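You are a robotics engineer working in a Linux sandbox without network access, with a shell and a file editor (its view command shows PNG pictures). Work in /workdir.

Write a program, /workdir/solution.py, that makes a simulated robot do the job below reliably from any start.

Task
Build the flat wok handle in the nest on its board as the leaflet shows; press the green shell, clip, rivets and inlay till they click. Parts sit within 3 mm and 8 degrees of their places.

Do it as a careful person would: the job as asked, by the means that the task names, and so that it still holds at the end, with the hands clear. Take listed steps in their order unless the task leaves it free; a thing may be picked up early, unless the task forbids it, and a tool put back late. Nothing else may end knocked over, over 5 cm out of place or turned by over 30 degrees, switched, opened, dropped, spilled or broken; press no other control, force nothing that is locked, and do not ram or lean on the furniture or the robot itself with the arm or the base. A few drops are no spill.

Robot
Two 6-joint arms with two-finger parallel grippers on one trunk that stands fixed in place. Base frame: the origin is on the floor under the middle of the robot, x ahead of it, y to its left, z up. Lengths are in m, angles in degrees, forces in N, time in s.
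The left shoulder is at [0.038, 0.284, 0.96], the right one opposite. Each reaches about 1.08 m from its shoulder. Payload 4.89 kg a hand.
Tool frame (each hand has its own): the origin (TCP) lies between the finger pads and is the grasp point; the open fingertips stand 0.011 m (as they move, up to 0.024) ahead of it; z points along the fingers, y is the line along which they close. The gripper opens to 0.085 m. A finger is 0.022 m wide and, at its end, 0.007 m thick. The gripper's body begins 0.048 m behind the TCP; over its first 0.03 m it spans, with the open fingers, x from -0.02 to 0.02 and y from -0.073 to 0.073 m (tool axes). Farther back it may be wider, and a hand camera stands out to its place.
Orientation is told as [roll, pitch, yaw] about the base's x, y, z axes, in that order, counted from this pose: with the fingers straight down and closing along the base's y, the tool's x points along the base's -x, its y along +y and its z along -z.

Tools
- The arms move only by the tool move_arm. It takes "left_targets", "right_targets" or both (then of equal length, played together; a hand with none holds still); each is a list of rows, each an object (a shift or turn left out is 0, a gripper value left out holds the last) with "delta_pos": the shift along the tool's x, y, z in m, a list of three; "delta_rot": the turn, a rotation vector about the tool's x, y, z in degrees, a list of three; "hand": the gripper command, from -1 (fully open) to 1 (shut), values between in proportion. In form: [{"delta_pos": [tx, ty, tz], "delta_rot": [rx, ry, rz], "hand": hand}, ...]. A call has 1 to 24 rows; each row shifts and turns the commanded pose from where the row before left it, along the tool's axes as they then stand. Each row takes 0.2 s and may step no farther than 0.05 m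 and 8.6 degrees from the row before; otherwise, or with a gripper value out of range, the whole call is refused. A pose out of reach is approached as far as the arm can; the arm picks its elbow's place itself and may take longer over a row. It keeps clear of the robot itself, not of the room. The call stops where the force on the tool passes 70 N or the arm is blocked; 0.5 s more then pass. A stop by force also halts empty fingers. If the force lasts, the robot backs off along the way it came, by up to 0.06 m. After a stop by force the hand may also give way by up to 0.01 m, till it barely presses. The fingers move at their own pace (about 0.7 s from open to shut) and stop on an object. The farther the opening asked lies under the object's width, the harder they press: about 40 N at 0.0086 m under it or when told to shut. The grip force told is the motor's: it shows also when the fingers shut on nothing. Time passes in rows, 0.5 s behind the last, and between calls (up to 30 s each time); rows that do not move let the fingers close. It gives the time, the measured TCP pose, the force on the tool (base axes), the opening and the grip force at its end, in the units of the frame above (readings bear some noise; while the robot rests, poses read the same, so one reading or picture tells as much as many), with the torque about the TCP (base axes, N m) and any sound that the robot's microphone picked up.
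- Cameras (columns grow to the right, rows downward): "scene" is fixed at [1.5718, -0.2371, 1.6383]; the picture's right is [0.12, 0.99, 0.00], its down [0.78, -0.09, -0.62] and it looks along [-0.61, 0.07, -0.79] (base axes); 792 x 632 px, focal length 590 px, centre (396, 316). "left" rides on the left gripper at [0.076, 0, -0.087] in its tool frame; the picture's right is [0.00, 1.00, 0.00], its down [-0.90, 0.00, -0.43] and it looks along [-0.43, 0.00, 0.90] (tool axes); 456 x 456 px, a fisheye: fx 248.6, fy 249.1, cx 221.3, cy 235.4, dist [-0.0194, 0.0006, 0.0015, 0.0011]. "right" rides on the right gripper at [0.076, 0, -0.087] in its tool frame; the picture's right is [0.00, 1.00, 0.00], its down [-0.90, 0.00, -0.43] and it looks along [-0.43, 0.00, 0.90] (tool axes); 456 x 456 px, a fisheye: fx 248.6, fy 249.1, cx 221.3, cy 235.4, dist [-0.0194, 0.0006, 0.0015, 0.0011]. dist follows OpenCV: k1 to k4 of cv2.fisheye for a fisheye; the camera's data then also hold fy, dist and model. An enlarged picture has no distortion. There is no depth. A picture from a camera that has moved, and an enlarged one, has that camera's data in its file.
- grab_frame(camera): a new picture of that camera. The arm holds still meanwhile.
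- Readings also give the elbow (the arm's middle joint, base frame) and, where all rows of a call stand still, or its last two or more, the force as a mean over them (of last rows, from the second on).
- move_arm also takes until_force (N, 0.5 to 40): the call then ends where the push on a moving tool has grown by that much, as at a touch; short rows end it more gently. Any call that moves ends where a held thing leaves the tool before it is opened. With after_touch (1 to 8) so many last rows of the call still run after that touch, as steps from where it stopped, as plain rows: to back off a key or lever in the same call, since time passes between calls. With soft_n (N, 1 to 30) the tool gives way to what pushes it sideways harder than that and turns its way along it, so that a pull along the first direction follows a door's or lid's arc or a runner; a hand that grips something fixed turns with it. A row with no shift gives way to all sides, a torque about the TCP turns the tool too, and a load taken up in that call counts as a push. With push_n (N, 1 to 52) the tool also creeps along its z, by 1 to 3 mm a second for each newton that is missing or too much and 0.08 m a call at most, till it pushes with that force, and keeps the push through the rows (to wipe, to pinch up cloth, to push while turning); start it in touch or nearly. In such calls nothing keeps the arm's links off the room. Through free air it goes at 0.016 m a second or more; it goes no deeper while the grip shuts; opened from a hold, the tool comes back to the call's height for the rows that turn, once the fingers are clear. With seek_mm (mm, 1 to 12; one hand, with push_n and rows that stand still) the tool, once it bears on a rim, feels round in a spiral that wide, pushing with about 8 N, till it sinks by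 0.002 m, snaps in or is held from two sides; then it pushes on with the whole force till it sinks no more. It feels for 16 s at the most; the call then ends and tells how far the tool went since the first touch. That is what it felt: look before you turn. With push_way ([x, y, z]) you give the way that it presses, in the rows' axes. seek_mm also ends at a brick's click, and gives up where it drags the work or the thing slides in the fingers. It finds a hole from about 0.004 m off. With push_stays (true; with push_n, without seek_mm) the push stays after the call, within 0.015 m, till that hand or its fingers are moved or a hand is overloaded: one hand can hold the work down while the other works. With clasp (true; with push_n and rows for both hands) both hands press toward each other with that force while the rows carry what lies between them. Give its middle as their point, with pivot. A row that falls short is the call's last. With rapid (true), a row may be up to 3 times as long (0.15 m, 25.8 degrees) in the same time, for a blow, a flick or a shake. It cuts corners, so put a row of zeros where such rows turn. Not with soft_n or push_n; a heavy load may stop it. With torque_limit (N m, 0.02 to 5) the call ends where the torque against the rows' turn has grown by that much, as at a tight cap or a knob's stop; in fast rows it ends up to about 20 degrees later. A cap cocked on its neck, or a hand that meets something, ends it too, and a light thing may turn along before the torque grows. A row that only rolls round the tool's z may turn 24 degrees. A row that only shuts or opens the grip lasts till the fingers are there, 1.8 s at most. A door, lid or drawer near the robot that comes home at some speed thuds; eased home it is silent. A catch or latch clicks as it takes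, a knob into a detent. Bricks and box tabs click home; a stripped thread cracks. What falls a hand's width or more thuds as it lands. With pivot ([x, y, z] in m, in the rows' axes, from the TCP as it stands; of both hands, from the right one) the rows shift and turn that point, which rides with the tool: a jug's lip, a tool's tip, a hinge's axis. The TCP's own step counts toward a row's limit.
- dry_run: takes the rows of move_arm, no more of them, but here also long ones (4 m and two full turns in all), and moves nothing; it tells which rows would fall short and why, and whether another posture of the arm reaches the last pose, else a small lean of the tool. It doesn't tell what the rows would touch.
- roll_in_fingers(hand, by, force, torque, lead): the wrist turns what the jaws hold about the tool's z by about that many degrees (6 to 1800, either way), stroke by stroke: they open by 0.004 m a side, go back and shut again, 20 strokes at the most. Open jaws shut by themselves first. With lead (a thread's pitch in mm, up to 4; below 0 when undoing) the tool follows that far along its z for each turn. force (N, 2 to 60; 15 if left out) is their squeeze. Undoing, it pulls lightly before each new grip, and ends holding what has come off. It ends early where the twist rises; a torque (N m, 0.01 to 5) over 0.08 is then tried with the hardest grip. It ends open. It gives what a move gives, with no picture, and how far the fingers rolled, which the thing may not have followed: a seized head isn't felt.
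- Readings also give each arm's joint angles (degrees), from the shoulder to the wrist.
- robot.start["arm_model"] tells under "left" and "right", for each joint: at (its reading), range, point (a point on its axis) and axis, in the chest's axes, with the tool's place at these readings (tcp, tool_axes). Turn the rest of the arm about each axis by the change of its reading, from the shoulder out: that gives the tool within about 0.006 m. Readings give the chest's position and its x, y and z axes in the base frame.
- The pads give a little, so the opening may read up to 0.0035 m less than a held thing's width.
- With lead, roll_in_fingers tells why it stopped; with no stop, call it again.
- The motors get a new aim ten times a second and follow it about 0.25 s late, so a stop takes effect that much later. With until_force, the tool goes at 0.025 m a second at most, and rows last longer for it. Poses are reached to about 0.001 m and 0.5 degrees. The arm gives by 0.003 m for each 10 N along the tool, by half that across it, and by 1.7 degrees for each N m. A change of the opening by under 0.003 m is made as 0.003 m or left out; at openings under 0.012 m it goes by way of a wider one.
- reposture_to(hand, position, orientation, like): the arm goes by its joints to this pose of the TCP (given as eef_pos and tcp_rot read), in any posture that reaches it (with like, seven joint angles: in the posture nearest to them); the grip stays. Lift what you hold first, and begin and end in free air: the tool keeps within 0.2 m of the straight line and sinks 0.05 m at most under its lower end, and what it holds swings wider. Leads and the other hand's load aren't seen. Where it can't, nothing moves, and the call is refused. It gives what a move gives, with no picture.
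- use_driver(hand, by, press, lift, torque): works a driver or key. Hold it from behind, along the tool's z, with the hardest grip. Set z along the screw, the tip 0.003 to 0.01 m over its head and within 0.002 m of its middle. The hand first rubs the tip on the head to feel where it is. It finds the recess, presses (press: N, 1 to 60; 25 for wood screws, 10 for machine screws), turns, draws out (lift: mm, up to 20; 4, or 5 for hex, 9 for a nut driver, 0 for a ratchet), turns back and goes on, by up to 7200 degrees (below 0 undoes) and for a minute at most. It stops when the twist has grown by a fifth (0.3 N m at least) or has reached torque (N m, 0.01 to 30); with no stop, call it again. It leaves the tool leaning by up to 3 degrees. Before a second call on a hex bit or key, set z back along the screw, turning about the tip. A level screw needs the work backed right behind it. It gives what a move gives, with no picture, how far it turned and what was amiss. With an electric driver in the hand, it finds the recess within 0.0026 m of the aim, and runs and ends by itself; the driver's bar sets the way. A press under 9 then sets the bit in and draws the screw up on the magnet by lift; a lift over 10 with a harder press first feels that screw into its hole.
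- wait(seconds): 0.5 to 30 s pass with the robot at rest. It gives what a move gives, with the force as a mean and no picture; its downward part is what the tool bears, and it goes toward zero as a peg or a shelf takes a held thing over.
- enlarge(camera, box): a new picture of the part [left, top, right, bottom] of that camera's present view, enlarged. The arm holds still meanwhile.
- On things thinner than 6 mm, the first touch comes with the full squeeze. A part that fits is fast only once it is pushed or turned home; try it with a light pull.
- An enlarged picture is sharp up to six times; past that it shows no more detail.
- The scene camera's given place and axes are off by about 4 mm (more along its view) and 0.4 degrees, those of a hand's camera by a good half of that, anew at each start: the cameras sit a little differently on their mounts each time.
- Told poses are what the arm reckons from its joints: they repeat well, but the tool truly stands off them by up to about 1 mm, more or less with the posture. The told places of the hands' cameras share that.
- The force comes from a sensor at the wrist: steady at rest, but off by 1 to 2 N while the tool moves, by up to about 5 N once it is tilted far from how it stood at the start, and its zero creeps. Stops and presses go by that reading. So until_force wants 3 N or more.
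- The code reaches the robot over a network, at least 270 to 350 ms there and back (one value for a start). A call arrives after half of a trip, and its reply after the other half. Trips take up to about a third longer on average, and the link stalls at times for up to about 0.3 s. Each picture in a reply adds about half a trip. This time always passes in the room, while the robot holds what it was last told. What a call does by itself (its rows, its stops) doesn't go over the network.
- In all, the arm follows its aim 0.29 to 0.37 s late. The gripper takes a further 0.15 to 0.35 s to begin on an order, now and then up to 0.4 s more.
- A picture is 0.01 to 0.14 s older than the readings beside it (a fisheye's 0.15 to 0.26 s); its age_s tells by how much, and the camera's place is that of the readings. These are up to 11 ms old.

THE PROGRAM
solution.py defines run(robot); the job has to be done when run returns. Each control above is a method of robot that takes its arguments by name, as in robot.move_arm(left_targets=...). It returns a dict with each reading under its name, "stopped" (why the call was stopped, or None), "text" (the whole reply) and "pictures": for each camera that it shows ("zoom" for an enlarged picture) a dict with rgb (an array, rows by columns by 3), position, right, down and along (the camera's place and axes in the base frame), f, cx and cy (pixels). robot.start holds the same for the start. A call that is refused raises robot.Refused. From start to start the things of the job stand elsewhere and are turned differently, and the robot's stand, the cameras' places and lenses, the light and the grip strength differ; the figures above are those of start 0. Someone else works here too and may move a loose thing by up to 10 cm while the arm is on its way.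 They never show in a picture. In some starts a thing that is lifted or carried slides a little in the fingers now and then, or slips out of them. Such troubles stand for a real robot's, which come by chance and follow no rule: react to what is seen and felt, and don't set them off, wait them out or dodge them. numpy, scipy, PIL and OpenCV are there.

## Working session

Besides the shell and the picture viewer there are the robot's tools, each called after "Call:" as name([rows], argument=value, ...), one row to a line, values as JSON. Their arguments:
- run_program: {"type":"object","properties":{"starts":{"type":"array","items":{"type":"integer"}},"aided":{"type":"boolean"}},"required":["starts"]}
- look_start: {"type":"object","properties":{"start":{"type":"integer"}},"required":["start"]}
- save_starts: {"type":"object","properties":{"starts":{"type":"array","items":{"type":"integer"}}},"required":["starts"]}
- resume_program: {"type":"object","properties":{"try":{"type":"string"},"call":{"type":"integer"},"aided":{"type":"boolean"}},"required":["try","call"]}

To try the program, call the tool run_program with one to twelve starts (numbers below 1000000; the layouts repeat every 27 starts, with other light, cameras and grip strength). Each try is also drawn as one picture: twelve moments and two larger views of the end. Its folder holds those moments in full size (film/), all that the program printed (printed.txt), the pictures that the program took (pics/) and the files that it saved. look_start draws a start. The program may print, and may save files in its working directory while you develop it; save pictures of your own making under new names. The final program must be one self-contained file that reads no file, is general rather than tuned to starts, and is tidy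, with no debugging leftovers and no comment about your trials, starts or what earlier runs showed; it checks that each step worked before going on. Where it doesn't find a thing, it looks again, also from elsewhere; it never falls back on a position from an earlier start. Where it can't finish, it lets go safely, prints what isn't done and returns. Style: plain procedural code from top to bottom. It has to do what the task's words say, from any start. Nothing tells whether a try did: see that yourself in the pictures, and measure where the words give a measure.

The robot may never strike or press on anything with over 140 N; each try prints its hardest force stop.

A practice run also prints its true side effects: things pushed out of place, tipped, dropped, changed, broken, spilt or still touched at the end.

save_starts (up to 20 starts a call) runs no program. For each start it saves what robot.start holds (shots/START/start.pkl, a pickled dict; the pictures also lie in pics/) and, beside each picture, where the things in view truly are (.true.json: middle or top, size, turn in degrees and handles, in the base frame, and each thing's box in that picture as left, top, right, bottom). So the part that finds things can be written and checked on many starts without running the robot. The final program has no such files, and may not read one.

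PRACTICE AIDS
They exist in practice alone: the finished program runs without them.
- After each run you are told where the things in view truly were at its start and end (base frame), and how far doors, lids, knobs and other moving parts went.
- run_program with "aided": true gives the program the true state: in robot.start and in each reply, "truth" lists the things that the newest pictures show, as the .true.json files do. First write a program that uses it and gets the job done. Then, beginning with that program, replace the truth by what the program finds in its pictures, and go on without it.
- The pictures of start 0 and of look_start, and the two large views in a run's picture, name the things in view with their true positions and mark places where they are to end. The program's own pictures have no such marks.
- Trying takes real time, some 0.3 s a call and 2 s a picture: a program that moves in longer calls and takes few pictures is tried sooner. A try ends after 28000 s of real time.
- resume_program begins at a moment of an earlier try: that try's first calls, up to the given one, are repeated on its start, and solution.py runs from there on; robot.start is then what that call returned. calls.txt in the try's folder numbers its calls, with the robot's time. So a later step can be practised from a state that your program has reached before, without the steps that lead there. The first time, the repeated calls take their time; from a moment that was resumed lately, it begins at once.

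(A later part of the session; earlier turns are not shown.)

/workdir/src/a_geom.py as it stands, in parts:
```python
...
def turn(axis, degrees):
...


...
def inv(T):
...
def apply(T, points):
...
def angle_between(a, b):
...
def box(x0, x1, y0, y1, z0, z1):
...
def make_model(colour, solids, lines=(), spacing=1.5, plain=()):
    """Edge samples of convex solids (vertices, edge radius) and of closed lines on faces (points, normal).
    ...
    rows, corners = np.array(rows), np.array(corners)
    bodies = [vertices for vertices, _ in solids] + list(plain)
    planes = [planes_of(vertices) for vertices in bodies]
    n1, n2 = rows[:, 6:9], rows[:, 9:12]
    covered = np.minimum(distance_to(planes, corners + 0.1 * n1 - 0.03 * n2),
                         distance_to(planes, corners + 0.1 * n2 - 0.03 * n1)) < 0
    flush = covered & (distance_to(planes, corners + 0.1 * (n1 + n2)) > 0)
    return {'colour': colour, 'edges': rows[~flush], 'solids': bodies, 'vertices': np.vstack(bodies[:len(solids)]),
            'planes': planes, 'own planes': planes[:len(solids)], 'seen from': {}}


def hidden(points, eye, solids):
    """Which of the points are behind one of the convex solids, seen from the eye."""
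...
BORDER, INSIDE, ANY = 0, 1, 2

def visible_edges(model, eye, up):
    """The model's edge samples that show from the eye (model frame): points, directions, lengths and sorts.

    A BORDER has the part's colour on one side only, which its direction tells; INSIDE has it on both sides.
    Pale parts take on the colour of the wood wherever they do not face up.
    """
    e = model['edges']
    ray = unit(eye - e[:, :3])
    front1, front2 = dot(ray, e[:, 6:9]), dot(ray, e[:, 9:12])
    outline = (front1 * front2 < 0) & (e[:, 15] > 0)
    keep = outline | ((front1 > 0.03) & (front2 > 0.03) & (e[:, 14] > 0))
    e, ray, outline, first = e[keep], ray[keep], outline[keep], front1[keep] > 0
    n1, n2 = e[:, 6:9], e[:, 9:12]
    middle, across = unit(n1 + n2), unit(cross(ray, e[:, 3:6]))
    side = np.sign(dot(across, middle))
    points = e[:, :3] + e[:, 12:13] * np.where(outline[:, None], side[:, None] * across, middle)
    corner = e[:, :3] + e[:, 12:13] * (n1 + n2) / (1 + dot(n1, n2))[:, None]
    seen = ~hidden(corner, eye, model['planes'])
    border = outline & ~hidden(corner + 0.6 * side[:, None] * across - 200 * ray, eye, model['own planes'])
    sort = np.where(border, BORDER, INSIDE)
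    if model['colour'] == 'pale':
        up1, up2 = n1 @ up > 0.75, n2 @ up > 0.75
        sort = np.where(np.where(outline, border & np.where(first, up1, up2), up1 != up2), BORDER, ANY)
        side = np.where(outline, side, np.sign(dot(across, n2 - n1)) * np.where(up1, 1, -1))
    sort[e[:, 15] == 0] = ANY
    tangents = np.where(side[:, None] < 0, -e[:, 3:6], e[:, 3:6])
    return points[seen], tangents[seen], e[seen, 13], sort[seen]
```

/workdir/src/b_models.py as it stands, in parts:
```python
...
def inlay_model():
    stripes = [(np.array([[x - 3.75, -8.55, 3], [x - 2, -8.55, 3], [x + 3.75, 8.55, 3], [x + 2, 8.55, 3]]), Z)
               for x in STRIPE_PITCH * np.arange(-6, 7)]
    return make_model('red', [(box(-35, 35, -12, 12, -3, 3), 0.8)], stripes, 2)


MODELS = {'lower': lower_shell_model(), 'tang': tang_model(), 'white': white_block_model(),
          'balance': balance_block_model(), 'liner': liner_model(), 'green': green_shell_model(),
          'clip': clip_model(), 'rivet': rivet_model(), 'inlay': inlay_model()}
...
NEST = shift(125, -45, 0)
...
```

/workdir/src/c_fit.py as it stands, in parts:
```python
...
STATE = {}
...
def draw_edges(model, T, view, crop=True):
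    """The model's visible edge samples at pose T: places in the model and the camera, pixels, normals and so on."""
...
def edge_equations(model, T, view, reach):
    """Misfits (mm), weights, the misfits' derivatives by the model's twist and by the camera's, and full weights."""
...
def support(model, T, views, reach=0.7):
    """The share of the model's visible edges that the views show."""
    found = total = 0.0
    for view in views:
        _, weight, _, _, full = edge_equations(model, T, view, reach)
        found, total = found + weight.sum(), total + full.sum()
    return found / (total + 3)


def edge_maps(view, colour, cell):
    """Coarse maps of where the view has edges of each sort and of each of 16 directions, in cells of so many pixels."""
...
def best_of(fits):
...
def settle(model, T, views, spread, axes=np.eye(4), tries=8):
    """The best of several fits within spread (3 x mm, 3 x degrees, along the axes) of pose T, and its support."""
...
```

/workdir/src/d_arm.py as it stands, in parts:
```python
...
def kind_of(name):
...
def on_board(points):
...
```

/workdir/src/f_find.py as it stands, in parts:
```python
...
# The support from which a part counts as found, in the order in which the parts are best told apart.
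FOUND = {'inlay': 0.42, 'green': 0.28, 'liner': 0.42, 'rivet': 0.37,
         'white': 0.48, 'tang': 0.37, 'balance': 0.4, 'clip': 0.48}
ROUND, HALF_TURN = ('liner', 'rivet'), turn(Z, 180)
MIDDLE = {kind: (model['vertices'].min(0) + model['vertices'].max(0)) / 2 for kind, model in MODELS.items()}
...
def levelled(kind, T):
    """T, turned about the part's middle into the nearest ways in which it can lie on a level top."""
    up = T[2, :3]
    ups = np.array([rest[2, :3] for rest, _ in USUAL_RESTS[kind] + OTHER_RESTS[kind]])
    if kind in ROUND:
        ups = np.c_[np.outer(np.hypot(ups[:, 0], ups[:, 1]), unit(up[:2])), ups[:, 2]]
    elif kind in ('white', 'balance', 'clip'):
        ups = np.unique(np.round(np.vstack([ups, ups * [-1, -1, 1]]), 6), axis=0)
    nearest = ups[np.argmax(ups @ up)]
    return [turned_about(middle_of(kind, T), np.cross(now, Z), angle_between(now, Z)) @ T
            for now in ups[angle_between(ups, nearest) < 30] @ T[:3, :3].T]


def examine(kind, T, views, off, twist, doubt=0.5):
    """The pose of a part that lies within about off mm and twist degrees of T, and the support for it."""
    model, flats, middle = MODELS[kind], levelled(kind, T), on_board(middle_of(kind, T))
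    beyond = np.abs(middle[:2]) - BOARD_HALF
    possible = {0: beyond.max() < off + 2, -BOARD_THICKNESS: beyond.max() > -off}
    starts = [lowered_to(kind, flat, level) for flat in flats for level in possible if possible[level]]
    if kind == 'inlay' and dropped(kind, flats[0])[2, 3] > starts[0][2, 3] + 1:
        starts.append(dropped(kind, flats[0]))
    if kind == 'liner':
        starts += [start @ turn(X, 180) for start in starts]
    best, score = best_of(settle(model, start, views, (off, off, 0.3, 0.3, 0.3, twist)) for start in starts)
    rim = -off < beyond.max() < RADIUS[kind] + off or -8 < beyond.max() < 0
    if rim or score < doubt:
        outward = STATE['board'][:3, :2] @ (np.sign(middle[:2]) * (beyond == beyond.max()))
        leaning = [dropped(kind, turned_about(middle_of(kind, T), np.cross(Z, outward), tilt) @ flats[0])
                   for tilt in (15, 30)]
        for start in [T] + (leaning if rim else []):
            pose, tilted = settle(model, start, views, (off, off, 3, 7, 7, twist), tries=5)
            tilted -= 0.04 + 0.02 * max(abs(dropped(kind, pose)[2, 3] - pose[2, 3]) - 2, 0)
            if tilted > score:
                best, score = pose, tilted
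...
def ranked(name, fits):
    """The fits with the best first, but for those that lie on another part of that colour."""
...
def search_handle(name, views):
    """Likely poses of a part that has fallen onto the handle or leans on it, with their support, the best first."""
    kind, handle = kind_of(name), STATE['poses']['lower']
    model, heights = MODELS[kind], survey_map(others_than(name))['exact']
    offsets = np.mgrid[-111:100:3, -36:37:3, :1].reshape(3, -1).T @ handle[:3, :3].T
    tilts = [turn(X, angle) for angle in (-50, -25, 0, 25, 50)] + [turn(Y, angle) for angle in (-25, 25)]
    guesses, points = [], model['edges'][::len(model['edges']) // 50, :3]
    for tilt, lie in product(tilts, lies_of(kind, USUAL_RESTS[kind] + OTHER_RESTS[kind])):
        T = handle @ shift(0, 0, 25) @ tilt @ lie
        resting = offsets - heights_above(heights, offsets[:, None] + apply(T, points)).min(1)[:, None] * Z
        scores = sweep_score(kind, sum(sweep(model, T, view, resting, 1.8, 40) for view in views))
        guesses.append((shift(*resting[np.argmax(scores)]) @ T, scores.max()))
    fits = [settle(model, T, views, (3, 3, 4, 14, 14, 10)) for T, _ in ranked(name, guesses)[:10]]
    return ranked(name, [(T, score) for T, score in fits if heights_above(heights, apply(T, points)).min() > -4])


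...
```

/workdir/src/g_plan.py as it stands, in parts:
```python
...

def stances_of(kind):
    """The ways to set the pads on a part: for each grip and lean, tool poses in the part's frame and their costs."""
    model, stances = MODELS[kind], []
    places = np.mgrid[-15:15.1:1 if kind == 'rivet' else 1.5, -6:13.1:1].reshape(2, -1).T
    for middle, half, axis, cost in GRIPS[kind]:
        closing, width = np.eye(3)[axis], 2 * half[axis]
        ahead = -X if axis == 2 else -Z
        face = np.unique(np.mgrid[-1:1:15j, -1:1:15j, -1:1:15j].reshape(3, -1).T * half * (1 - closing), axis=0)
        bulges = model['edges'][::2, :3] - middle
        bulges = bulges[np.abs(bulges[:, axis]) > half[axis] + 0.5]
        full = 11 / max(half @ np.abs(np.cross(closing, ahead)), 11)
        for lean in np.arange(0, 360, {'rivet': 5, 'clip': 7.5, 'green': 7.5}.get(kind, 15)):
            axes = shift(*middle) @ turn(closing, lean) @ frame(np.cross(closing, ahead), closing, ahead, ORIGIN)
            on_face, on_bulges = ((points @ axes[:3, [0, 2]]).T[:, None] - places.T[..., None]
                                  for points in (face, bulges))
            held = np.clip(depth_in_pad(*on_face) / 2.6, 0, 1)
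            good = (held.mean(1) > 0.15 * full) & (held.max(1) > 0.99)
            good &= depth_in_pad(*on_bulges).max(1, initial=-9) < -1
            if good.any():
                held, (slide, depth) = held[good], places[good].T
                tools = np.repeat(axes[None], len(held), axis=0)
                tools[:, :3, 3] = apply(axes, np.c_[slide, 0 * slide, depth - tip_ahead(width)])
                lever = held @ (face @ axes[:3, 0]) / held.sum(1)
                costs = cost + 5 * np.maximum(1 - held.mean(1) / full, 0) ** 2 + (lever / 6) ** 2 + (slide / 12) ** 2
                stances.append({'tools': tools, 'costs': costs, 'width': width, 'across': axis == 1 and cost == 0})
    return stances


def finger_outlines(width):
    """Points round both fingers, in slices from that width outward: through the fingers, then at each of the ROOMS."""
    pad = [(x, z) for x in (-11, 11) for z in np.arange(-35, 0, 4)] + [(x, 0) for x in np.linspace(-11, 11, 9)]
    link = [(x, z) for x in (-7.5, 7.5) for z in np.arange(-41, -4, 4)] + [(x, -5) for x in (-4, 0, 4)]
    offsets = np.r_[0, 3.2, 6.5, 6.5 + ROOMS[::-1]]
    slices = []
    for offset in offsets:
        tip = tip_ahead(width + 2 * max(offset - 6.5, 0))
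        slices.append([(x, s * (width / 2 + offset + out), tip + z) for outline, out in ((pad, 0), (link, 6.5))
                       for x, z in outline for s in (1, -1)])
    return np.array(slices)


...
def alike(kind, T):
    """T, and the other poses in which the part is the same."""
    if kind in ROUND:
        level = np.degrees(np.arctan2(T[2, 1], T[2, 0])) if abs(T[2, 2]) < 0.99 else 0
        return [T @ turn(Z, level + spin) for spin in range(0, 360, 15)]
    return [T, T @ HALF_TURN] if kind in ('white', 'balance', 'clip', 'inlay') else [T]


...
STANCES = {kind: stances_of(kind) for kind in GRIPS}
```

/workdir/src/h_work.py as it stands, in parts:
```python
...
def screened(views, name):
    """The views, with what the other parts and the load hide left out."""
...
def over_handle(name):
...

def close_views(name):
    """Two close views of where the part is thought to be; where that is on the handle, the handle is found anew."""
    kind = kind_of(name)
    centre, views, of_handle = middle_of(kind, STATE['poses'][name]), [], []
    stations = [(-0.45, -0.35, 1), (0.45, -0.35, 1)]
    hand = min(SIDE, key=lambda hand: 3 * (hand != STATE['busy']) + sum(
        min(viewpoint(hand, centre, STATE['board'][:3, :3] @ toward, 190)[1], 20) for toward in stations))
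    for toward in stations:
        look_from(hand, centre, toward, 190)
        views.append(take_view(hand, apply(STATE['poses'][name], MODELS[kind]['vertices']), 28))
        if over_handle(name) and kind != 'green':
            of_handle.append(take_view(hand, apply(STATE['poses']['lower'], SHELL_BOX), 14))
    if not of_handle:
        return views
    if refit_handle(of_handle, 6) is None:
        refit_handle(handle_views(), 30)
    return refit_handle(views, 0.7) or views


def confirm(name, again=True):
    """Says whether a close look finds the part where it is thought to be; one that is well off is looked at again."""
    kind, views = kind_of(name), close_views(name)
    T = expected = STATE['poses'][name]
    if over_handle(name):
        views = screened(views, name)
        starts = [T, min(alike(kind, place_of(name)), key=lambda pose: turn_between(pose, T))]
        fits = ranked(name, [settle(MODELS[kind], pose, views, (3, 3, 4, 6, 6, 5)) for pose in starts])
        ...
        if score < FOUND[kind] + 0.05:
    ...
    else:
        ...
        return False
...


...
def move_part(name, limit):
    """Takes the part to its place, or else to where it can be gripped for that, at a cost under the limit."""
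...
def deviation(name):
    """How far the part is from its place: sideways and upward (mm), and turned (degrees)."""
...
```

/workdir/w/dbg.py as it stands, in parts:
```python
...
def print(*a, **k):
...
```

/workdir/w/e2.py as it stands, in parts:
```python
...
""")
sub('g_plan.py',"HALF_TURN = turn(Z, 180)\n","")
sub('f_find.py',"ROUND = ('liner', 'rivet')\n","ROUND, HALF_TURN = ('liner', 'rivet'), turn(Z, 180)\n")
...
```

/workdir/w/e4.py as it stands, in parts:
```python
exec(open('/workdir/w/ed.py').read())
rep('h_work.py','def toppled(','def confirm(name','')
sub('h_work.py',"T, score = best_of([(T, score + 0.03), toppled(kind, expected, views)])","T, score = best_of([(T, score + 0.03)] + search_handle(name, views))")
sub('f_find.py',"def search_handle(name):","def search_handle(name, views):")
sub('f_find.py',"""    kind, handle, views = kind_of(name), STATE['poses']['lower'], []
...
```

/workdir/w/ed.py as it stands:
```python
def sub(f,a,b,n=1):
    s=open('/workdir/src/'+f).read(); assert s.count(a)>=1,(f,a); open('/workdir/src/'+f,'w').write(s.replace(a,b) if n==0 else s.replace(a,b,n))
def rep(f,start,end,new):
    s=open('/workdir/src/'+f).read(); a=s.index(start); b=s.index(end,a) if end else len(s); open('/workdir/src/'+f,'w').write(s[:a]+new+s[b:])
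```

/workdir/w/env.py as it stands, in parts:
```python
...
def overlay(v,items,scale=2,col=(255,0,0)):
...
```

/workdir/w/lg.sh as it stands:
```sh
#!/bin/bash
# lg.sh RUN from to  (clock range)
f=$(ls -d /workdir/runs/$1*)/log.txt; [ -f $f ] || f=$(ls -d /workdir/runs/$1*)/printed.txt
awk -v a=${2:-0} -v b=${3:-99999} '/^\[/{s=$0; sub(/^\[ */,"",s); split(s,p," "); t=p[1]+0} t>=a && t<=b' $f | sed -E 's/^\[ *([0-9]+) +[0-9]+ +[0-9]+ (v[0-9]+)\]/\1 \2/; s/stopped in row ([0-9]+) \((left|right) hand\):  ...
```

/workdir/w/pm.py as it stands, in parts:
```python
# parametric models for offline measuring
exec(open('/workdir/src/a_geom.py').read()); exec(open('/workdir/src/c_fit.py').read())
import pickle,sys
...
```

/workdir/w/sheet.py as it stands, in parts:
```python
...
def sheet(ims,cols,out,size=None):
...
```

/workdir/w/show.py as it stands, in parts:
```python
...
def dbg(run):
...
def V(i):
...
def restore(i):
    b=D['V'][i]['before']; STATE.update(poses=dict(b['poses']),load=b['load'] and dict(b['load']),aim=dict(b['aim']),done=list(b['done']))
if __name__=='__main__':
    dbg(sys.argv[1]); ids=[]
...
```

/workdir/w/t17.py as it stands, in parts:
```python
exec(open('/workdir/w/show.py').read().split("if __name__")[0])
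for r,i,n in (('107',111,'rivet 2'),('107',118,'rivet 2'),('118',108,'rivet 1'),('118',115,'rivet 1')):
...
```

Call:
resume_program(try="019_start226", call=219)

```text
start 226: the program ran to its end; ended at 571 s after 78 calls; force stops 0; side effects: none; picture: runs/021_start226/film.png
truly, at the start (base frame, m): bracket tang middle [0.643, -0.007, 0.772], turned -57.0 degrees; white heat block middle [0.688, 0.162, 0.765], turned -134.0 degrees; balance block middle [0.64, 0.221, 0.766], turned 34.0 degrees; brass hole liner middle [0.585, 0.031, 0.76], turned -165.0 degrees; green upper shell middle [0.825, 0.054, 0.767], turned -28.0 degrees; steel neck clip middle [0.541, 0.185, 0.764], turned 110.0 degrees; black push rivet middle [0.683, 0.241, 0.765], turned 113.0 degrees; black push rivet middle [0.709, 0.019, 0.765], turned -104.0 degrees; red grip inlay middle [0.573, 0.12, 0.771], turned -45.0 degrees; wok handle middle [0.673, 0.518, 0.759], turned -39.0 degrees; ring-handled wok middle [0.636, 0.729, 0.825], turned -23.0 degrees; speckled riveted wok middle [0.651, 0.718, 0.806], turned -21.0 degrees; speckled wok middle [0.876, 0.378, 0.794], turned -29.0 degrees; screwdriver middle [0.859, 0.403, 0.773], turned 51.0 degrees; black lower shell middle [0.803, -0.074, 0.766], turned -45.0 degrees; handle parts board middle [0.746, 0.046, 0.759], turned -45.0 degrees
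truly, at the end (base frame, m): bracket tang middle [0.758, -0.03, 0.776], turned -45.0 degrees; white heat block middle [0.767, -0.038, 0.772], turned 135.0 degrees; balance block middle [0.809, -0.079, 0.77], turned -45.0 degrees; brass hole liner middle [0.851, -0.12, 0.773], turned 101.0 degrees; green upper shell middle [0.803, -0.075, 0.776], turned -45.0 degrees; steel neck clip middle [0.748, -0.02, 0.774], turned -44.0 degrees; black push rivet middle [0.679, 0.24, 0.765], turned -166.0 degrees; black push rivet middle [0.705, 0.02, 0.765], turned 174.0 degrees; red grip inlay middle [0.573, 0.12, 0.771], turned -45.0 degrees; black lower shell middle [0.803, -0.075, 0.766], turned -45.0 degrees; handle parts board middle [0.746, 0.046, 0.759], turned -45.0 degrees; patterned rag middle [0.957, 0.218, 0.752], its own corners [[0.919, 0.161, 0.755], [0.898, 0.191, 0.753], [0.992, 0.272, 0.753], [1.014, 0.243, 0.755]], 41% lying open; steel tray middle [1.105, 0.132, 0.772], turned -45.0 degrees; flat handle leaflet middle [1.091, -0.325, 0.883], turned -46.0 degrees; wok handle middle [1.15, 0.101, 0.798], turned 48.0 degrees; wok handle middle [1.083, 0.199, 0.802], turned -133.0 degrees
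truly, parts that move: tie rod end cap slides from 0 (shut) to 80 (open) mm: -0 at the start, -0 to -0 on the way, -0 at the end
done 6
```

```bash
cd /workdir; W=150 w/lg.sh 021_start226 | grep -v "  load"
```

```text
434 v2 confirm clip True 0.81 (-10.6 23.6 5.0) tilt 90
434 v2 plan clip 2 0 right cost 12.7 w 41+7.0/7.0 lean 60>30 grip (-7.5 0 21.8)
449 v3   creep left 0 F (1.3 -1.5 -1.3) gap 54.7
452 v3   picked gap 40.9 seen 0.85 off (0.1 -0.2 0)
455 v4    handle 0.77 (-0.5 -0.2) 04
458 v5    handle 0.49 (-1.0 0.2) 0.18
462 v5 TEST 0 at (0 -0.4 16.1)
465 v5   creep left 0 F (-0.5 0 0.2) gap 40.9
467 v6    handle 0.58 (0.3 -0.1) -0.10
472 v6 TEST 1 at (0.3 0.6 15.9)
475 v6   creep left 0 F (-0.1 0.9 0.5) gap 40.9
477 v7    handle 0.59 (0.0 0.2) -0.35
483 v7 TEST -1 at (0.6 -1.0 15.0)
486 v7   creep left 0 F (-0.5 0.2 0.4) gap 40.9
488 v8    handle 0.57 (0.3 -1.0) 0.26
494 v8 TEST 0.6 at (0 0.3 15.2)
497 v8   creep left 0 F (-0.8 0 0.3) gap 40.9
499 v9    handle 0.61 (0 0.4) -0.25
505 v9 TEST -0.6 at (0 -1.2 15.3)
508 v9   creep left 0 F (-0.5 0.6 0.1) gap 40.9
510 v10    handle 0.65 (0.4 -0.8) 0.22
515 v10     > touch[] F (-1.2 1.0 3.2)
515 v10 TEST 1.5 at (-0.1 -1.1 23.2)
516 v10     > touch[] F (-0.4 -0.1 1.2)
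516 v10   creep left 16.2 F (-0.4 -0.1 1.2) gap 40.9
519 v11    handle 0.68 (-0.4 0.5) -0.15
525 v11 TEST -1.5 at (0.1 -1.0 15.6)
528 v11   creep left 0 F (-0.4 0.8 0.4) gap 40.9
531 v12    handle 0.71 (0.1 -0.3) 0.27
533 v13    handle 0.59 (0 0.2) 06
543 v13     > touch[] F (-0.4 0.3 2.2)
543 v13   creep left 2.6 F (-0.4 0.3 2.2) gap 40.9
552 v17   whole   handle 0.46 (1.5 0.6) -0.20
552 v17    handle 0.42 (-0.2 0.1) 01
552 v17 confirm clip True 0.66 misfit (0.2 0.8 2.3)(0.1 0.2 0.8)
561 v17     > touch[] F (0.1 -0.3 0.5)
561 v17   creep left 4.7 F (0.1 -0.3 0.5) gap 0
563 v17     > {'push_n': 24} None ['heard: snap'] F (-3.3 -0.7 29.7)
565 v17 press clip True
570 v21   whole   handle 0.46 (-0.4 0) 04
570 v21    handle 0.42 (-0.4 0.4) 04
570 v21 confirm clip True 0.72 misfit (0.5 0.7 0.6)(-0.5 -0.3 0.7)
570 v21 DONE clip
570 v21 end done 6 rss 273
```

```bash
cd /workdir; W=170 w/lg.sh 019_start225 | awk '/DROP rivet/{p=1} p' | head -16; echo; W=170 w/lg.sh 019_start229 | awk '/DROP inlay/{p=1} p' | grep -v "handle 0" | head -22
```

```text
854 v144 DROP rivet 2 (-5.3 14.9 0)
858 v0 !! The second rivet: dropped on purpose.
866 v148   whole   handle 0.48 (-0.8 -0.2) 06
866 v148    handle 0.57 (-0.4 0.3) 05
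866 v148 ON HANDLE rivet 2 [('(-51.0 28.2 5.3)', '66', '0.56'), ('(-51.0 28.2 5.4)', '66', '0.56'), ('(-51.0 28.3 5.3)', '66', '0.55')]
877 v150 confirm rivet 2 True 0.53 (74.1 -17.2 5.4) tilt 67
877 v150 confirm rivet 2 True 0.56 (74.1 -17.2 5.4) tilt 67
914 v150   creep left 0 F (1.0 -0.4 0.6) gap 0
917 v150     push 4 (896.1 -106.2 791.9) F (1.5 -0.5 0.2)
918 v150 DRAG rivet 2
924 v152 confirm rivet 2 False 0.30 (68.4 -11.6 5.4) tilt 67
938 v156 confirm rivet 2 False 0.29 (65.0 -19.9 7.4) tilt 180
960 v170 ON HANDLE rivet 2 [('(-61.0 24.6 6.2)', '158', '0.25'), ('(-65.9 -2.2 32.2)', '61', '0.18')]
969 v172 confirm rivet 2 False 0.27 (64.0 -21.2 6.2) tilt 158
989 v186 confirm rivet 2 False 0.29 (65.0 -20.2 7.3) tilt 180
1020 v204 confirm rivet 2 False 0.29 (65.1 -20.2 7.3) tilt 180

871 v162 DROP inlay (12.2 15.3 0)
875 v0 !! The red grip inlay: dropped on purpose.
885 v166 ON HANDLE inlay [('(21.1 21.9 26.7)', '62', '0.31'), ('(23.4 24.7 21.4)', '62', '0.30'), ('(20.5 17.7 33.1)', '60', '0.28')]
885 v166 confirm inlay False 0.31 misfit (20.1 33.1 0.4)(11.9 16.3 33.1)
909 v170 confirm inlay False 0.35 (148.4 3.6 2.8) tilt 180
916 v172 confirm inlay False 0.34 (148.3 3.5 2.9) tilt 0
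923 v174 ON HANDLE inlay [('(16.8 18.2 30.4)', '61', '0.34'), ('(16.8 18.6 29.4)', '61', '0.34'), ('(16.3 18.7 30.1)', '61', '0.33')]
934 v178 ON HANDLE inlay [('(24.6 30.4 12.0)', '69', '0.31'), ('(16.8 32.4 17.2)', '100', '0.26'), ('(21.2 32.3 19.7)', '101', '0.26')]
934 v178 confirm inlay True 0.35 misfit (21.4 6.0 105.1)(4.1 21.0 6.0)
934 v178 plan inlay 2 0 right cost 10.8 w 24+7.0/7.0 lean 8>60 grip (-4.5 0 29.5)
952 v0 !! The red grip inlay: it is no longer where it was seen.
970 v193 survey {'lower': '(125.7 -45.1 0)', 'tang': '(62.4 -45.1 3.9)', 'white': '(74.9 -45.1 13.0)', 'balance': '(132.5 -44.9 9.9)', 'liner': '(191.3 -45.1 13.9)', 'gre
978 v197 ON HANDLE inlay [('(26.6 23.9 23.2)', '61', '0.27'), ('(29.7 24.8 22.3)', '61', '0.26'), ('(32.5 20.5 31.3)', '61', '0.23')]
978 v197 confirm inlay True 0.34 (142.6 -22.5 32.8) tilt 68
978 v197 plan inlay 2 0 right cost 15.0 w 24+7.0/7.0 lean 10>60 grip (-4.5 0 29.5)
994 v0 !! The red grip inlay: it is no longer where it was seen.
1000 v200 confirm inlay False 0.36 (142.6 -22.5 32.8) tilt 68
1018 v204 confirm inlay False 0.35 (148.4 3.9 2.8) tilt 180
1026 v206 confirm inlay False 0.34 (148.4 3.8 2.9) tilt 0
1051 v220 confirm inlay False 0.35 (148.8 3.4 2.7) tilt 179
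1058 v222 confirm inlay False 0.35 (149.3 -6.6 11.8) tilt 97
1065 v224 ON HANDLE inlay [('(7.5 17.8 30.3)', '61', '0.34'), ('(16.6 20.3 27.1)', '60', '0.34'), ('(7.3 18.2 30.1)', '61', '0.33')]
```

```bash
cd /workdir; python w/show.py 019_start225 148,149,150,151 390; cp w/a.png w/b.png; python w/show.py 019_start229 168,169,170,171 390; python -c "
import cv2,numpy as np
cv2.imwrite('w/a.png',np.vstack([cv2.imread('w/b.png'),cv2.imread('w/a.png')]))"
```

```text
(no output)
```

View /workdir/w/a.png

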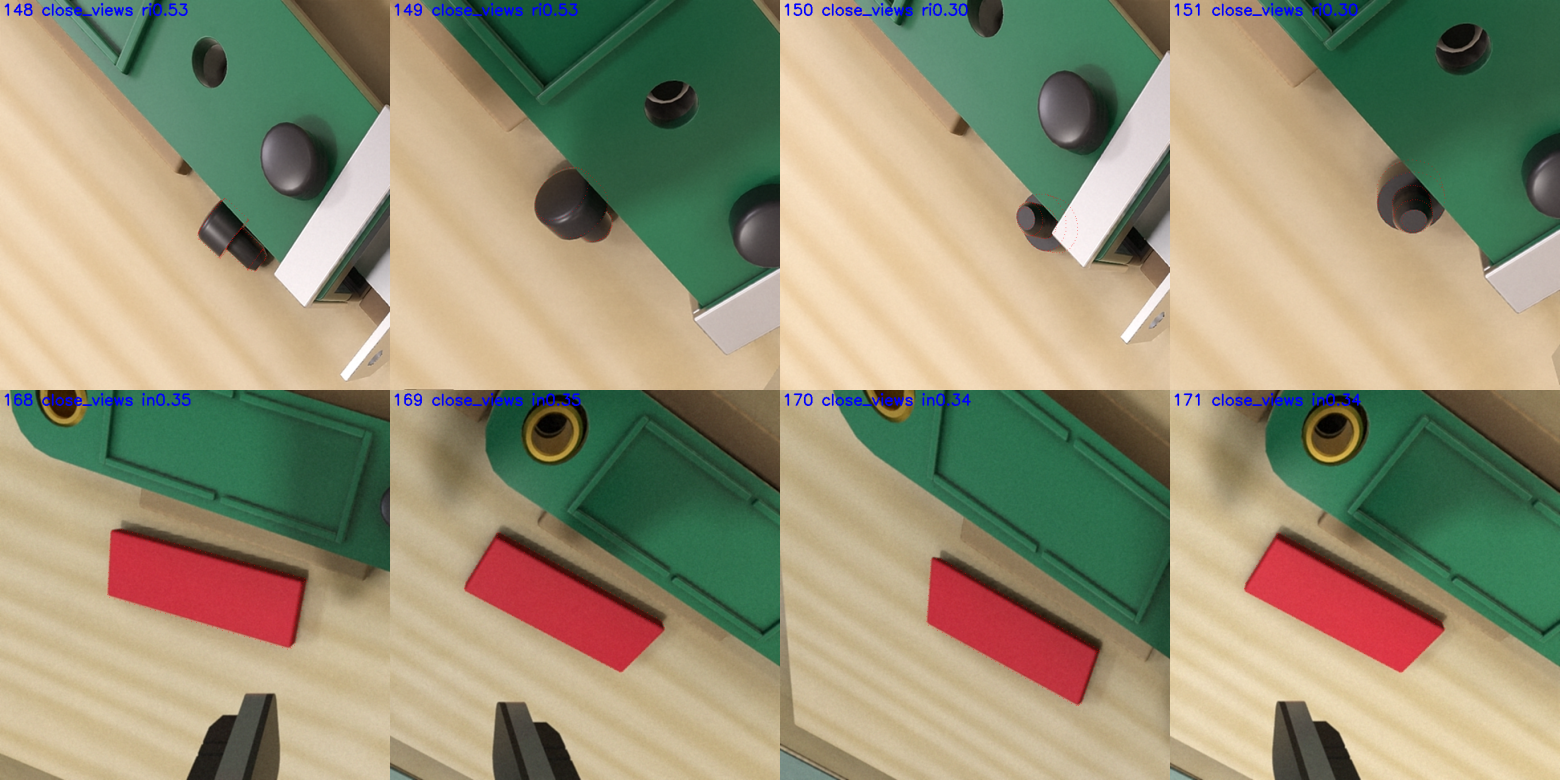

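```bash
cd /workdir; cat > w/t24.py <<'E'
exec(open('/workdir/w/show.py').read().split("if __name__")[0])
dbg('019_start229'); restore(168); vs=[V(168),V(169)]; T0=STATE['poses']['inlay']
for k,T,s in D['V'][168]['fits'][:14]: print(k,on_board(T[:3,3]),'%.0f %.2f'%(angle_between(T[:3,2],Z),s))
T,s=examine('inlay',T0,vs,4,10); print(s,on_board(T[:3,3]),angle_between(T[:3,2],Z))
T2,s=settle(MODELS['inlay'],T,vs,(3,3,3,5,5,5)); print(s,on_board(T2[:3,3]),angle_between(T2[:3,2],Z))
for v in vs:
    e=draw_edges(MODELS['inlay'],T,v); m,w,_,_,f=edge_equations(MODELS['inlay'],T,v,.7)
    for so in (0,1,2): k=e['sorts']==so; print(so,f[k].sum(),w[k].sum(),np.abs(m[k]).mean() if k.any() else 0)
ims=[overlay(v,[('inlay',T)],3,(0,0,255)) for v in vs]; ims=[im[im.shape[0]//4:im.shape[0]*9//10,im.shape[1]//6:im.shape[1]*9//10].copy() for im in ims]
sheet(ims,2,'/workdir/w/a.png',700)
E
python w/t24.py
```

```text
inlay [148.17   3.56   3.01] 180 0.35
inlay [147.61   4.59   3.98] 169 0.33
inlay [148.17   3.55   3.01] 180 0.35
inlay [141.65 -10.09   3.  ] 0 0.06
inlay [140.74  -7.03   3.78] 2 0.06
inlay [141.65 -10.07   3.  ] 0 0.06
inlay [158.92  -8.1    3.  ] 0 0.06
inlay [158.56  -7.2    3.73] 1 0.06
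inlay [171.38 -23.26   3.  ] 0 0.07
inlay [127.19  -8.72   2.99] 0 0.06
inlay [126.21  -5.7    3.04] 2 0.06
inlay [130.15 -12.61   2.99] 0 0.06
inlay [145.6  -9.5  12. ] 90 0.17
inlay [146.72  -9.59  10.95] 94 0.22
0.3477663334762388 [148.17   3.55   3.01] 179.96717363078866
0.3252619403966991 [147.99   4.44   4.11] 168.86569813911177
0 0.0 0.0 0
1 138.07231078192393 35.672433846887245 0.3248928156062604
2 0.0 0.0 0
0 0.0 0.0 0
1 140.03410948579977 36.49589418102357 0.18793941295890101
2 0.0 0.0 0
```

View /workdir/w/a.png

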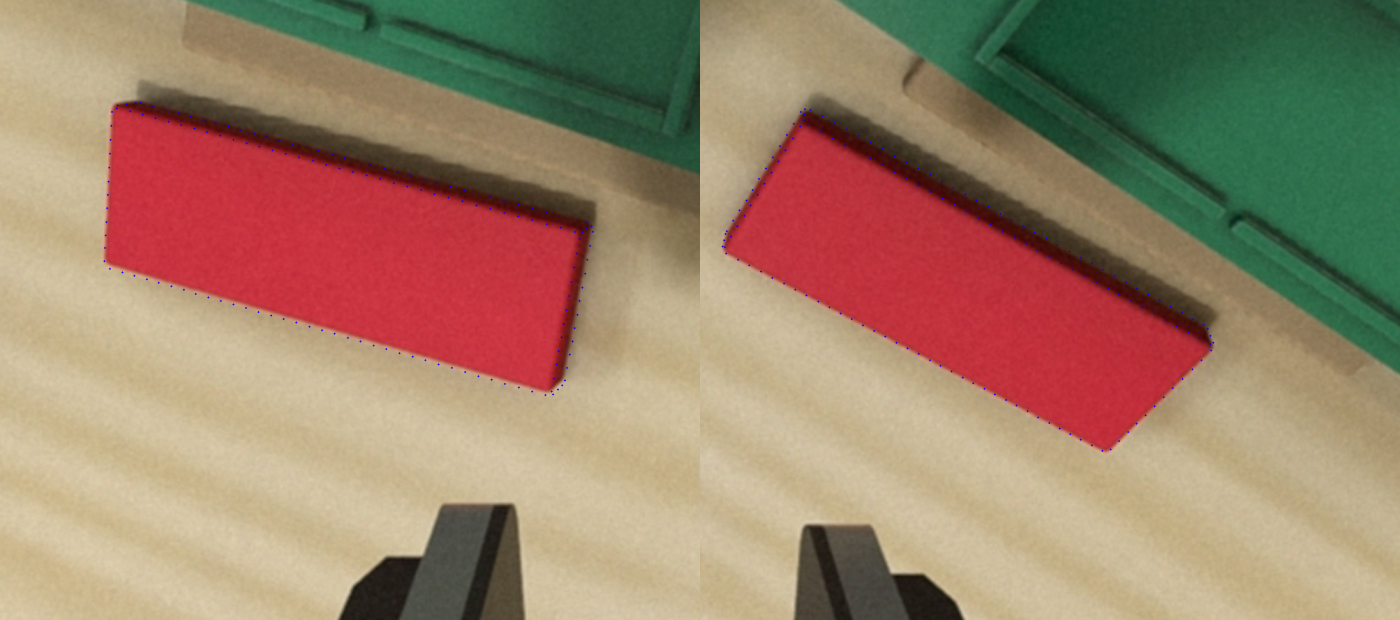

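```bash
cd /workdir; cp -r src src_r19; python - <<'E'
exec(open('w/ed.py').read())
sub('a_geom.py',"""    border = outline & ~hidden(corner + 0.6 * side[:, None] * across - 200 * ray, eye, model['own planes'])
""","""    beside = corner + 0.3 * side[:, None] * across
    border = outline & ~hidden(2 * beside - eye, eye, model['own planes'])
""")
E
cat > w/t25.py <<'E'
exec(open('/workdir/w/show.py').read().split("if __name__")[0])
from multiprocessing import Pool
new_ve=visible_edges
src=open('/workdir/src_r19/a_geom.py').read(); exec(src[src.index('def visible_edges'):]); old_ve=visible_edges
def use(f):
    global visible_edges
    visible_edges=f
    for m in MODELS.values(): m['seen from'].clear()
def one(run):
    D=dbg(run); Vs=D['V']; out=[]
    STATE['board']=Vs[20]['before']['poses']['lower']@inv(NEST)
    for i,o in enumerate(Vs):
        if o['by']!='close_views' or not o['fits']: continue
        best={}
        for k,T,s in o['fits']:
            if s>best.get(k,(0,-1))[1]: best[k]=(T,s)
        for k,(T,s) in best.items():
            if s<.3: continue
            restore(i); r=[]
            name=k if k!='rivet' else 'rivet 1' if 'rivet 1' not in STATE['done'] else 'rivet 2'
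            if name not in STATE['poses']: continue
            vs=screened([V(i)],name)
            for f in (old_ve,new_ve):
                use(f); r.append(settle(MODELS[k],T,vs,(1,1,.5,.5,.5,1),tries=1))
            out.append((k,over_handle(name),r[0][1],r[1][1],np.linalg.norm((r[0][0]-r[1][0])[:3,3])))
    return out
if __name__=='__main__':
    runs=[r.split('/')[3] for r in sorted(glob.glob('/workdir/runs/01[67]*/dbg.pkl'))]
    with Pool(2) as p: R=sum(p.map(one,runs),[])
    for k in MODELS:
        for h in (False,True):
            a=np.array([r[2:] for r in R if r[0]==k and r[1]==h])
            if len(a): print(k,h,len(a),'old',np.percentile(a[:,0],[0,10,50]),'new',np.percentile(a[:,1],[0,10,50]),'moved',np.percentile(a[:,2],[50,100]))
E
time python w/t25.py
```

```text
lower True 292 old [0.32 0.43 0.5 ] new [0.32 0.43 0.5 ] moved [0. 0.]
tang False 36 old [0.55 0.62 0.73] new [0.55 0.62 0.73] moved [0. 0.]
tang True 36 old [0.5  0.56 0.67] new [0.5  0.56 0.67] moved [0. 0.]
white False 40 old [0.75 0.81 0.89] new [0.75 0.81 0.89] moved [0. 0.]
white True 38 old [0.58 0.62 0.71] new [0.58 0.62 0.71] moved [0. 0.]
balance False 38 old [0.4  0.48 0.63] new [0.39 0.46 0.58] moved [0.11 1.6 ]
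balance True 36 old [0.62 0.64 0.72] new [0.53 0.61 0.67] moved [0.04 0.13]
liner False 36 old [0.68 0.71 0.76] new [0.68 0.71 0.76] moved [0. 0.]
liner True 36 old [0.45 0.53 0.59] new [0.45 0.53 0.59] moved [0. 0.]
green False 42 old [0.3  0.46 0.49] new [0.3  0.46 0.49] moved [0.   0.01]
green True 632 old [0.36 0.43 0.52] new [0.36 0.43 0.52] moved [0.  0.2]
clip False 74 old [0.36 0.71 0.81] new [0.36 0.71 0.81] moved [0.   0.05]
clip True 72 old [0.58 0.62 0.71] new [0.6  0.64 0.68] moved [0.02 0.17]
rivet False 150 old [0.46 0.59 0.66] new [0.46 0.59 0.66] moved [0. 0.]
rivet True 136 old [0.26 0.43 0.48] new [0.26 0.43 0.48] moved [0. 0.]
inlay False 32 old [0.64 0.66 0.73] new [0.82 0.84 0.94] moved [0.08 0.17]
inlay True 64 old [0.64 0.69 0.74] new [0.77 0.84 0.89] moved [0.11 0.25]
real	2m34.682s
user	4m51.703s
sys	0m5.107s
```

```bash
cd /workdir; python - <<'E'
exec(open('w/ed.py').read())
sub('a_geom.py',"""        sort = np.where(np.where(outline, border & np.where(first, up1, up2), up1 != up2), BORDER, ANY)
""","""        sharp_top = border & np.where(first, up1, up2) & (e[:, 12] < 1)
        sort = np.where(np.where(outline, sharp_top, up1 != up2), BORDER, ANY)
""")
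sub('b_models.py',"""    return make_model('red', [(box(-35, 35, -12, 12, -3, 3), 0.8)], stripes, 2)
""","""    return dict(make_model('red', [(box(-35, 35, -12, 12, -3, 3), 0.8)], stripes, 2), least=310)
""")
sub('c_fit.py','''    """The share of the model's visible edges that the views show."""
''','''    """The share of the model's visible edges that the views show.

    A model's least length of edges counts in any pose, lest its plain back seem to fit better than its patterned face.
    """
''')
sub('c_fit.py',"    return found / (total + 3)\n\n\ndef edge_maps","    return found / (max(total, model.get('least', 0) * len(views)) + 3)\n\n\ndef edge_maps")
sub('f_find.py',"FOUND = {'inlay': 0.42","FOUND = {'inlay': 0.5")
sub('f_find.py',"elif kind in ('white', 'balance', 'clip'):","elif kind in TWO_WAY:")
sub('g_plan.py',"if kind in ('white', 'balance', 'clip', 'inlay') else [T]","if kind in TWO_WAY else [T]")
sub('f_find.py',"ROUND, HALF_TURN = ('liner', 'rivet'), turn(Z, 180)","ROUND, TWO_WAY, HALF_TURN = ('liner', 'rivet'), ('white', 'balance', 'clip', 'inlay'), turn(Z, 180)")
sub('f_find.py',"""    if kind == 'liner':
        starts += [start @ turn(X, 180) for start in starts]
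    best, score = best_of(settle(model, start, views, (off, off, 0.3, 0.3, 0.3, twist)) for start in starts)
""","""    best, score = best_of(settle(model, start, views, (off, off, 0.3, 0.3, 0.3, twist))
                          for start in either_way_up(kind, starts))
""")
sub('f_find.py',"def examine(",'''def either_way_up(kind, poses):
    """The poses, and for a part whose outline is the same upside down also these."""
    return poses + [T @ turn(X, 180) for T in poses if kind in ('liner', 'inlay')]


def examine(''')
sub('f_find.py',"""    fits = [settle(model, T, views, (3, 3, 4, 14, 14, 10)) for T, _ in ranked(name, guesses)[:10]]
""","""    starts = either_way_up(kind, [T for T, _ in ranked(name, guesses)[:10]])
    fits = [settle(model, T, views, (3, 3, 4, 14, 14, 10)) for T in starts]
""")
# look from the part's own side of the handle, and leave out what other parts hide
sub('h_work.py',"""    stations = [(-0.45, -0.35, 1), (0.45, -0.35, 1)]
""","""    x, y, _ = apply(inv(STATE['poses']['lower']), centre)
    behind_handle = abs(x) < 110 and 15 < y < 42
    stations = [(along, 0.15 if behind_handle else -0.35, 1) for along in (-0.45, 0.45)]
""")
sub('h_work.py',"""    kind, views = kind_of(name), close_views(name)
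    T = expected = STATE['poses'][name]
    if over_handle(name):
        views = screened(views, name)
""","""    kind, views = kind_of(name), close_views(name)
    T = expected = STATE['poses'][name]
    if over_handle(name):
        views = screened(views, name)
""")
E
cat > w/t26.py <<'E'
exec(open('/workdir/w/show.py').read().split("if __name__")[0])
def conf(run,ids,name):
    global close_views
    D=dbg(run); STATE['board']=D['V'][20]['before']['poses']['lower']@inv(NEST); restore(ids[0]); close_views=lambda n:[V(i) for i in ids]
    t=time.time(); _s=[]; r=confirm(name,False); T=STATE['poses'][name]
    print(run,ids,r,on_board(T[:3,3]),'tilt %.0f'%angle_between(T[:3,2],Z),'%.2f'%settle(MODELS[kind_of(name)],T,close_views(0),(1,1,.3,.3,.3,1))[1],'%.1fs'%(time.time()-t))
conf('019_start229',(168,169),'inlay'); conf('019_start229',(162,164),'inlay')
STATE.update(busy='right',tried=[],detour=np.inf)
pick_up=lambda n,p: print({k:p[k] for k in('cost','hand','width','opening','rank')},angle_between(p['to'][:3,2],Z)); set_down=insert=lambda *a:0; drag=lambda n:print('drag')
conf('019_start229',(168,169),'inlay'); STATE.update(busy='right',tried=[],detour=np.inf); move_part('inlay',32);move_part('inlay',60)
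for run in [r.split('/')[3] for r in sorted(glob.glob('/workdir/runs/019*/dbg.pkl'))]:
    D=dbg(run); Vs=D['V']; i=0
    while i<len(Vs):
        if Vs[i]['by']=='close_views' and any(f[0]=='inlay' for f in Vs[i]['fits']) and run!='019_start229':
            j=[k for k in (i+1,i+2) if any(f[0]=='inlay' for f in Vs[k]['fits'])][0]; conf(run,(i,j),'inlay'); i=j
        i+=1
E
python w/t26.py
```

```text
019_start229 (168, 169) True [148.25   3.68   2.69] tilt 180 0.68 1.6s
019_start229 (162, 164) False [150.49 -28.63  59.55] tilt 0 0.03 10.7s
019_start229 (168, 169) True [148.25   3.68   2.69] tilt 180 0.68 1.1s
drag
drag
019_start118 (135, 136) True [-174.68  -69.46   11.58] tilt 0 0.92 1.3s
019_start118 (140, 142) True [138.2  -45.17  28.48] tilt 0 0.93 0.8s
019_start118 (144, 146) True [137.74 -45.58  27.99] tilt 0 0.86 0.9s
019_start217 (163, 164) True [-174.42  -70.08   11.33] tilt 0 0.94 1.3s
019_start217 (167, 169) True [134.36 -61.12  27.87] tilt 30 0.85 11.2s
019_start217 (171, 173) True [134.39 -61.39  27.65] tilt 31 0.87 0.8s
019_start217 (178, 180) True [138.2  -44.2   27.97] tilt 0 0.94 0.8s
019_start217 (182, 184) True [138.13 -44.68  26.82] tilt 0 0.89 0.7s
019_start223 (178, 179) True [-174.29  -69.88   11.37] tilt 0 0.93 1.0s
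019_start223 (182, 184) True [134.89 -53.33  28.49] tilt 0 0.95 10.4s
019_start223 (186, 188) True [134.69 -53.3   29.03] tilt 1 0.94 0.9s
019_start223 (193, 195) True [138.3  -44.25  27.65] tilt 0 0.93 1.0s
019_start223 (197, 199) True [138.31 -44.42  27.06] tilt 0 0.88 1.2s
019_start227 (138, 139) True [-175.21  -69.96   11.26] tilt 0 0.87 1.3s
019_start227 (142, 144) True [131.58 -59.24  28.55] tilt 0 0.88 9.5s
019_start227 (146, 148) True [131.47 -59.48  28.73] tilt 0 0.91 0.7s
019_start227 (153, 155) True [137.79 -45.17  27.52] tilt 0 0.91 0.7s
019_start227 (157, 159) True [137.49 -45.34  26.5 ] tilt 0 0.87 0.7s
019_start228 (162, 163) True [-173.07  -68.94   11.77] tilt 0 0.93 0.9s
019_start228 (166, 168) True [123.02 -53.39  32.64] tilt 17 0.93 11.3s
019_start228 (170, 172) True [122.8  -53.24  32.19] tilt 17 0.94 1.0s
019_start228 (177, 179) True [140.01 -44.65  29.22] tilt 0 0.90 1.0s
019_start228 (181, 183) True [139.96 -45.11  28.22] tilt 0 0.87 0.9s
```

```bash
cd /workdir; cat w/t9.py | head -40; cat > w/t27.py <<'E'
exec(open('/workdir/w/show.py').read().split("if __name__")[0])
src=open('/workdir/src/g_plan.py').read(); f=src[src.index('def stances_of'):src.index('def finger_outlines')]
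for thr in (0.15,0.1,0.06):
    exec(f.replace('0.15 * full','%g * full'%thr)); STANCES['inlay']=stances_of('inlay')
    D=dbg('019_start229'); STATE['board']=D['V'][20]['before']['poses']['lower']@inv(NEST); restore(168); close_views=lambda n:[V(168),V(169)]; confirm('inlay',False)
    STATE.update(busy='right',tried=[],detour=np.inf)
    def pick_up(n,p):
        print(thr,{k:p[k] for k in('cost','hand','width','opening','rank')},'tilt %.0f lean %.0f>%.0f'%(angle_between(p['to'][:3,2],Z),angle_between((p['from']@p['grip'])[:3,2],-Z),angle_between((p['to']@p['grip'])[:3,2],-Z)),on_board(p['to'][:3,3])); STATE['poses'][n]=p['to']
    set_down=insert=lambda *a:0; drag=lambda n:print('drag')
    for k in range(3):
        if deviation('inlay')[0]>1: move_part('inlay',60)
E
python w/t27.py
```

```text
exec(open('/workdir/w/t4.py').read().split('def work')[0])
P=pickle.load(open('/workdir/w/poses2.pkl','rb'))
def desc(p):
    a,b=p['from']@p['grip'],p['to']@p['grip']
    return f"{p['hand'][0]}{p['cost']:.0f}{'A'*bool(abs(p['aside'][1,3])>.1)} w{p['width']:.0f}+{(p['opening']-p['width'])/2:.0f}/{(p['release']-p['width'])/2:.0f} {angle_between(a[:3,2],-Z):.0f}>{angle_between(b[:3,2],-Z):.0f}"
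def work(r):
    d=setup(r); STATE['poses']=dict(P[r]); STATE['busy']='right'; log=[]; t0=time.time()
    global pick_up,insert,set_down,set_opening,travel,creep,follow,nudge,tool_pose
    set_opening=creep=follow=nudge=lambda *a,**k:0
    tool_pose=lambda h: np.eye(4)
    def travel(h,T): log[-1]+=f' DRAG{h[0]} {on_board(T[:3,3]).round()} {angle_between(T[:3,2],-Z):.0f}'
    def pick_up(name,p): log[-1]+=' '+desc(p); STATE['busy']=p['hand']; STATE['n']=name
    def insert(name,p): STATE['poses'][name]=p['to']; log[-1]+='.'
    def set_down(p):
        k=kind_of(STATE['n']); STATE['poses'][STATE['n']]=lowered_to(k,min(levelled(k,p['to']),key=lambda T:np.abs(T-p['to'])[:3,:3].sum()),0)
    for name in PLACES:
        log.append(name[:2]); t=time.time(); STATE.update(tried=[],detour=np.inf)
        try:
            for i in range(5):
                move_part(name,32 if i%3<2 else 60)
                if log[-1][-1]=='.': break
            else: log[-1]+='!!LOOP'
        except Trouble as e: log[-1]+=' !!NONE'; STATE['poses'][name]=place_of(name)
        if time.time()-t>3: log[-1]+=f'({time.time()-t:.0f}s)'
    print(r[9:],'|'.join(log),round(time.time()-t0),flush=True)
if __name__=='__main__':
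  with mp.Pool(2) as p: p.map(work,[r for r in RUNS if len(sys.argv)<2 or r[9:] in sys.argv],1)
drag
drag
drag
drag
drag
drag
0.06 {'cost': np.float64(16.12057940522521), 'hand': 'right', 'width': 70, 'opening': np.float64(84.0), 'rank': 2} tilt 90 lean 30>60 [-85.  13.  12.]
0.06 {'cost': np.float64(13.775279834454068), 'hand': 'right', 'width': 70, 'opening': np.float64(84.0), 'rank': -1} tilt 0 lean 15>75 [138.44 -44.77  26.4 ]
```

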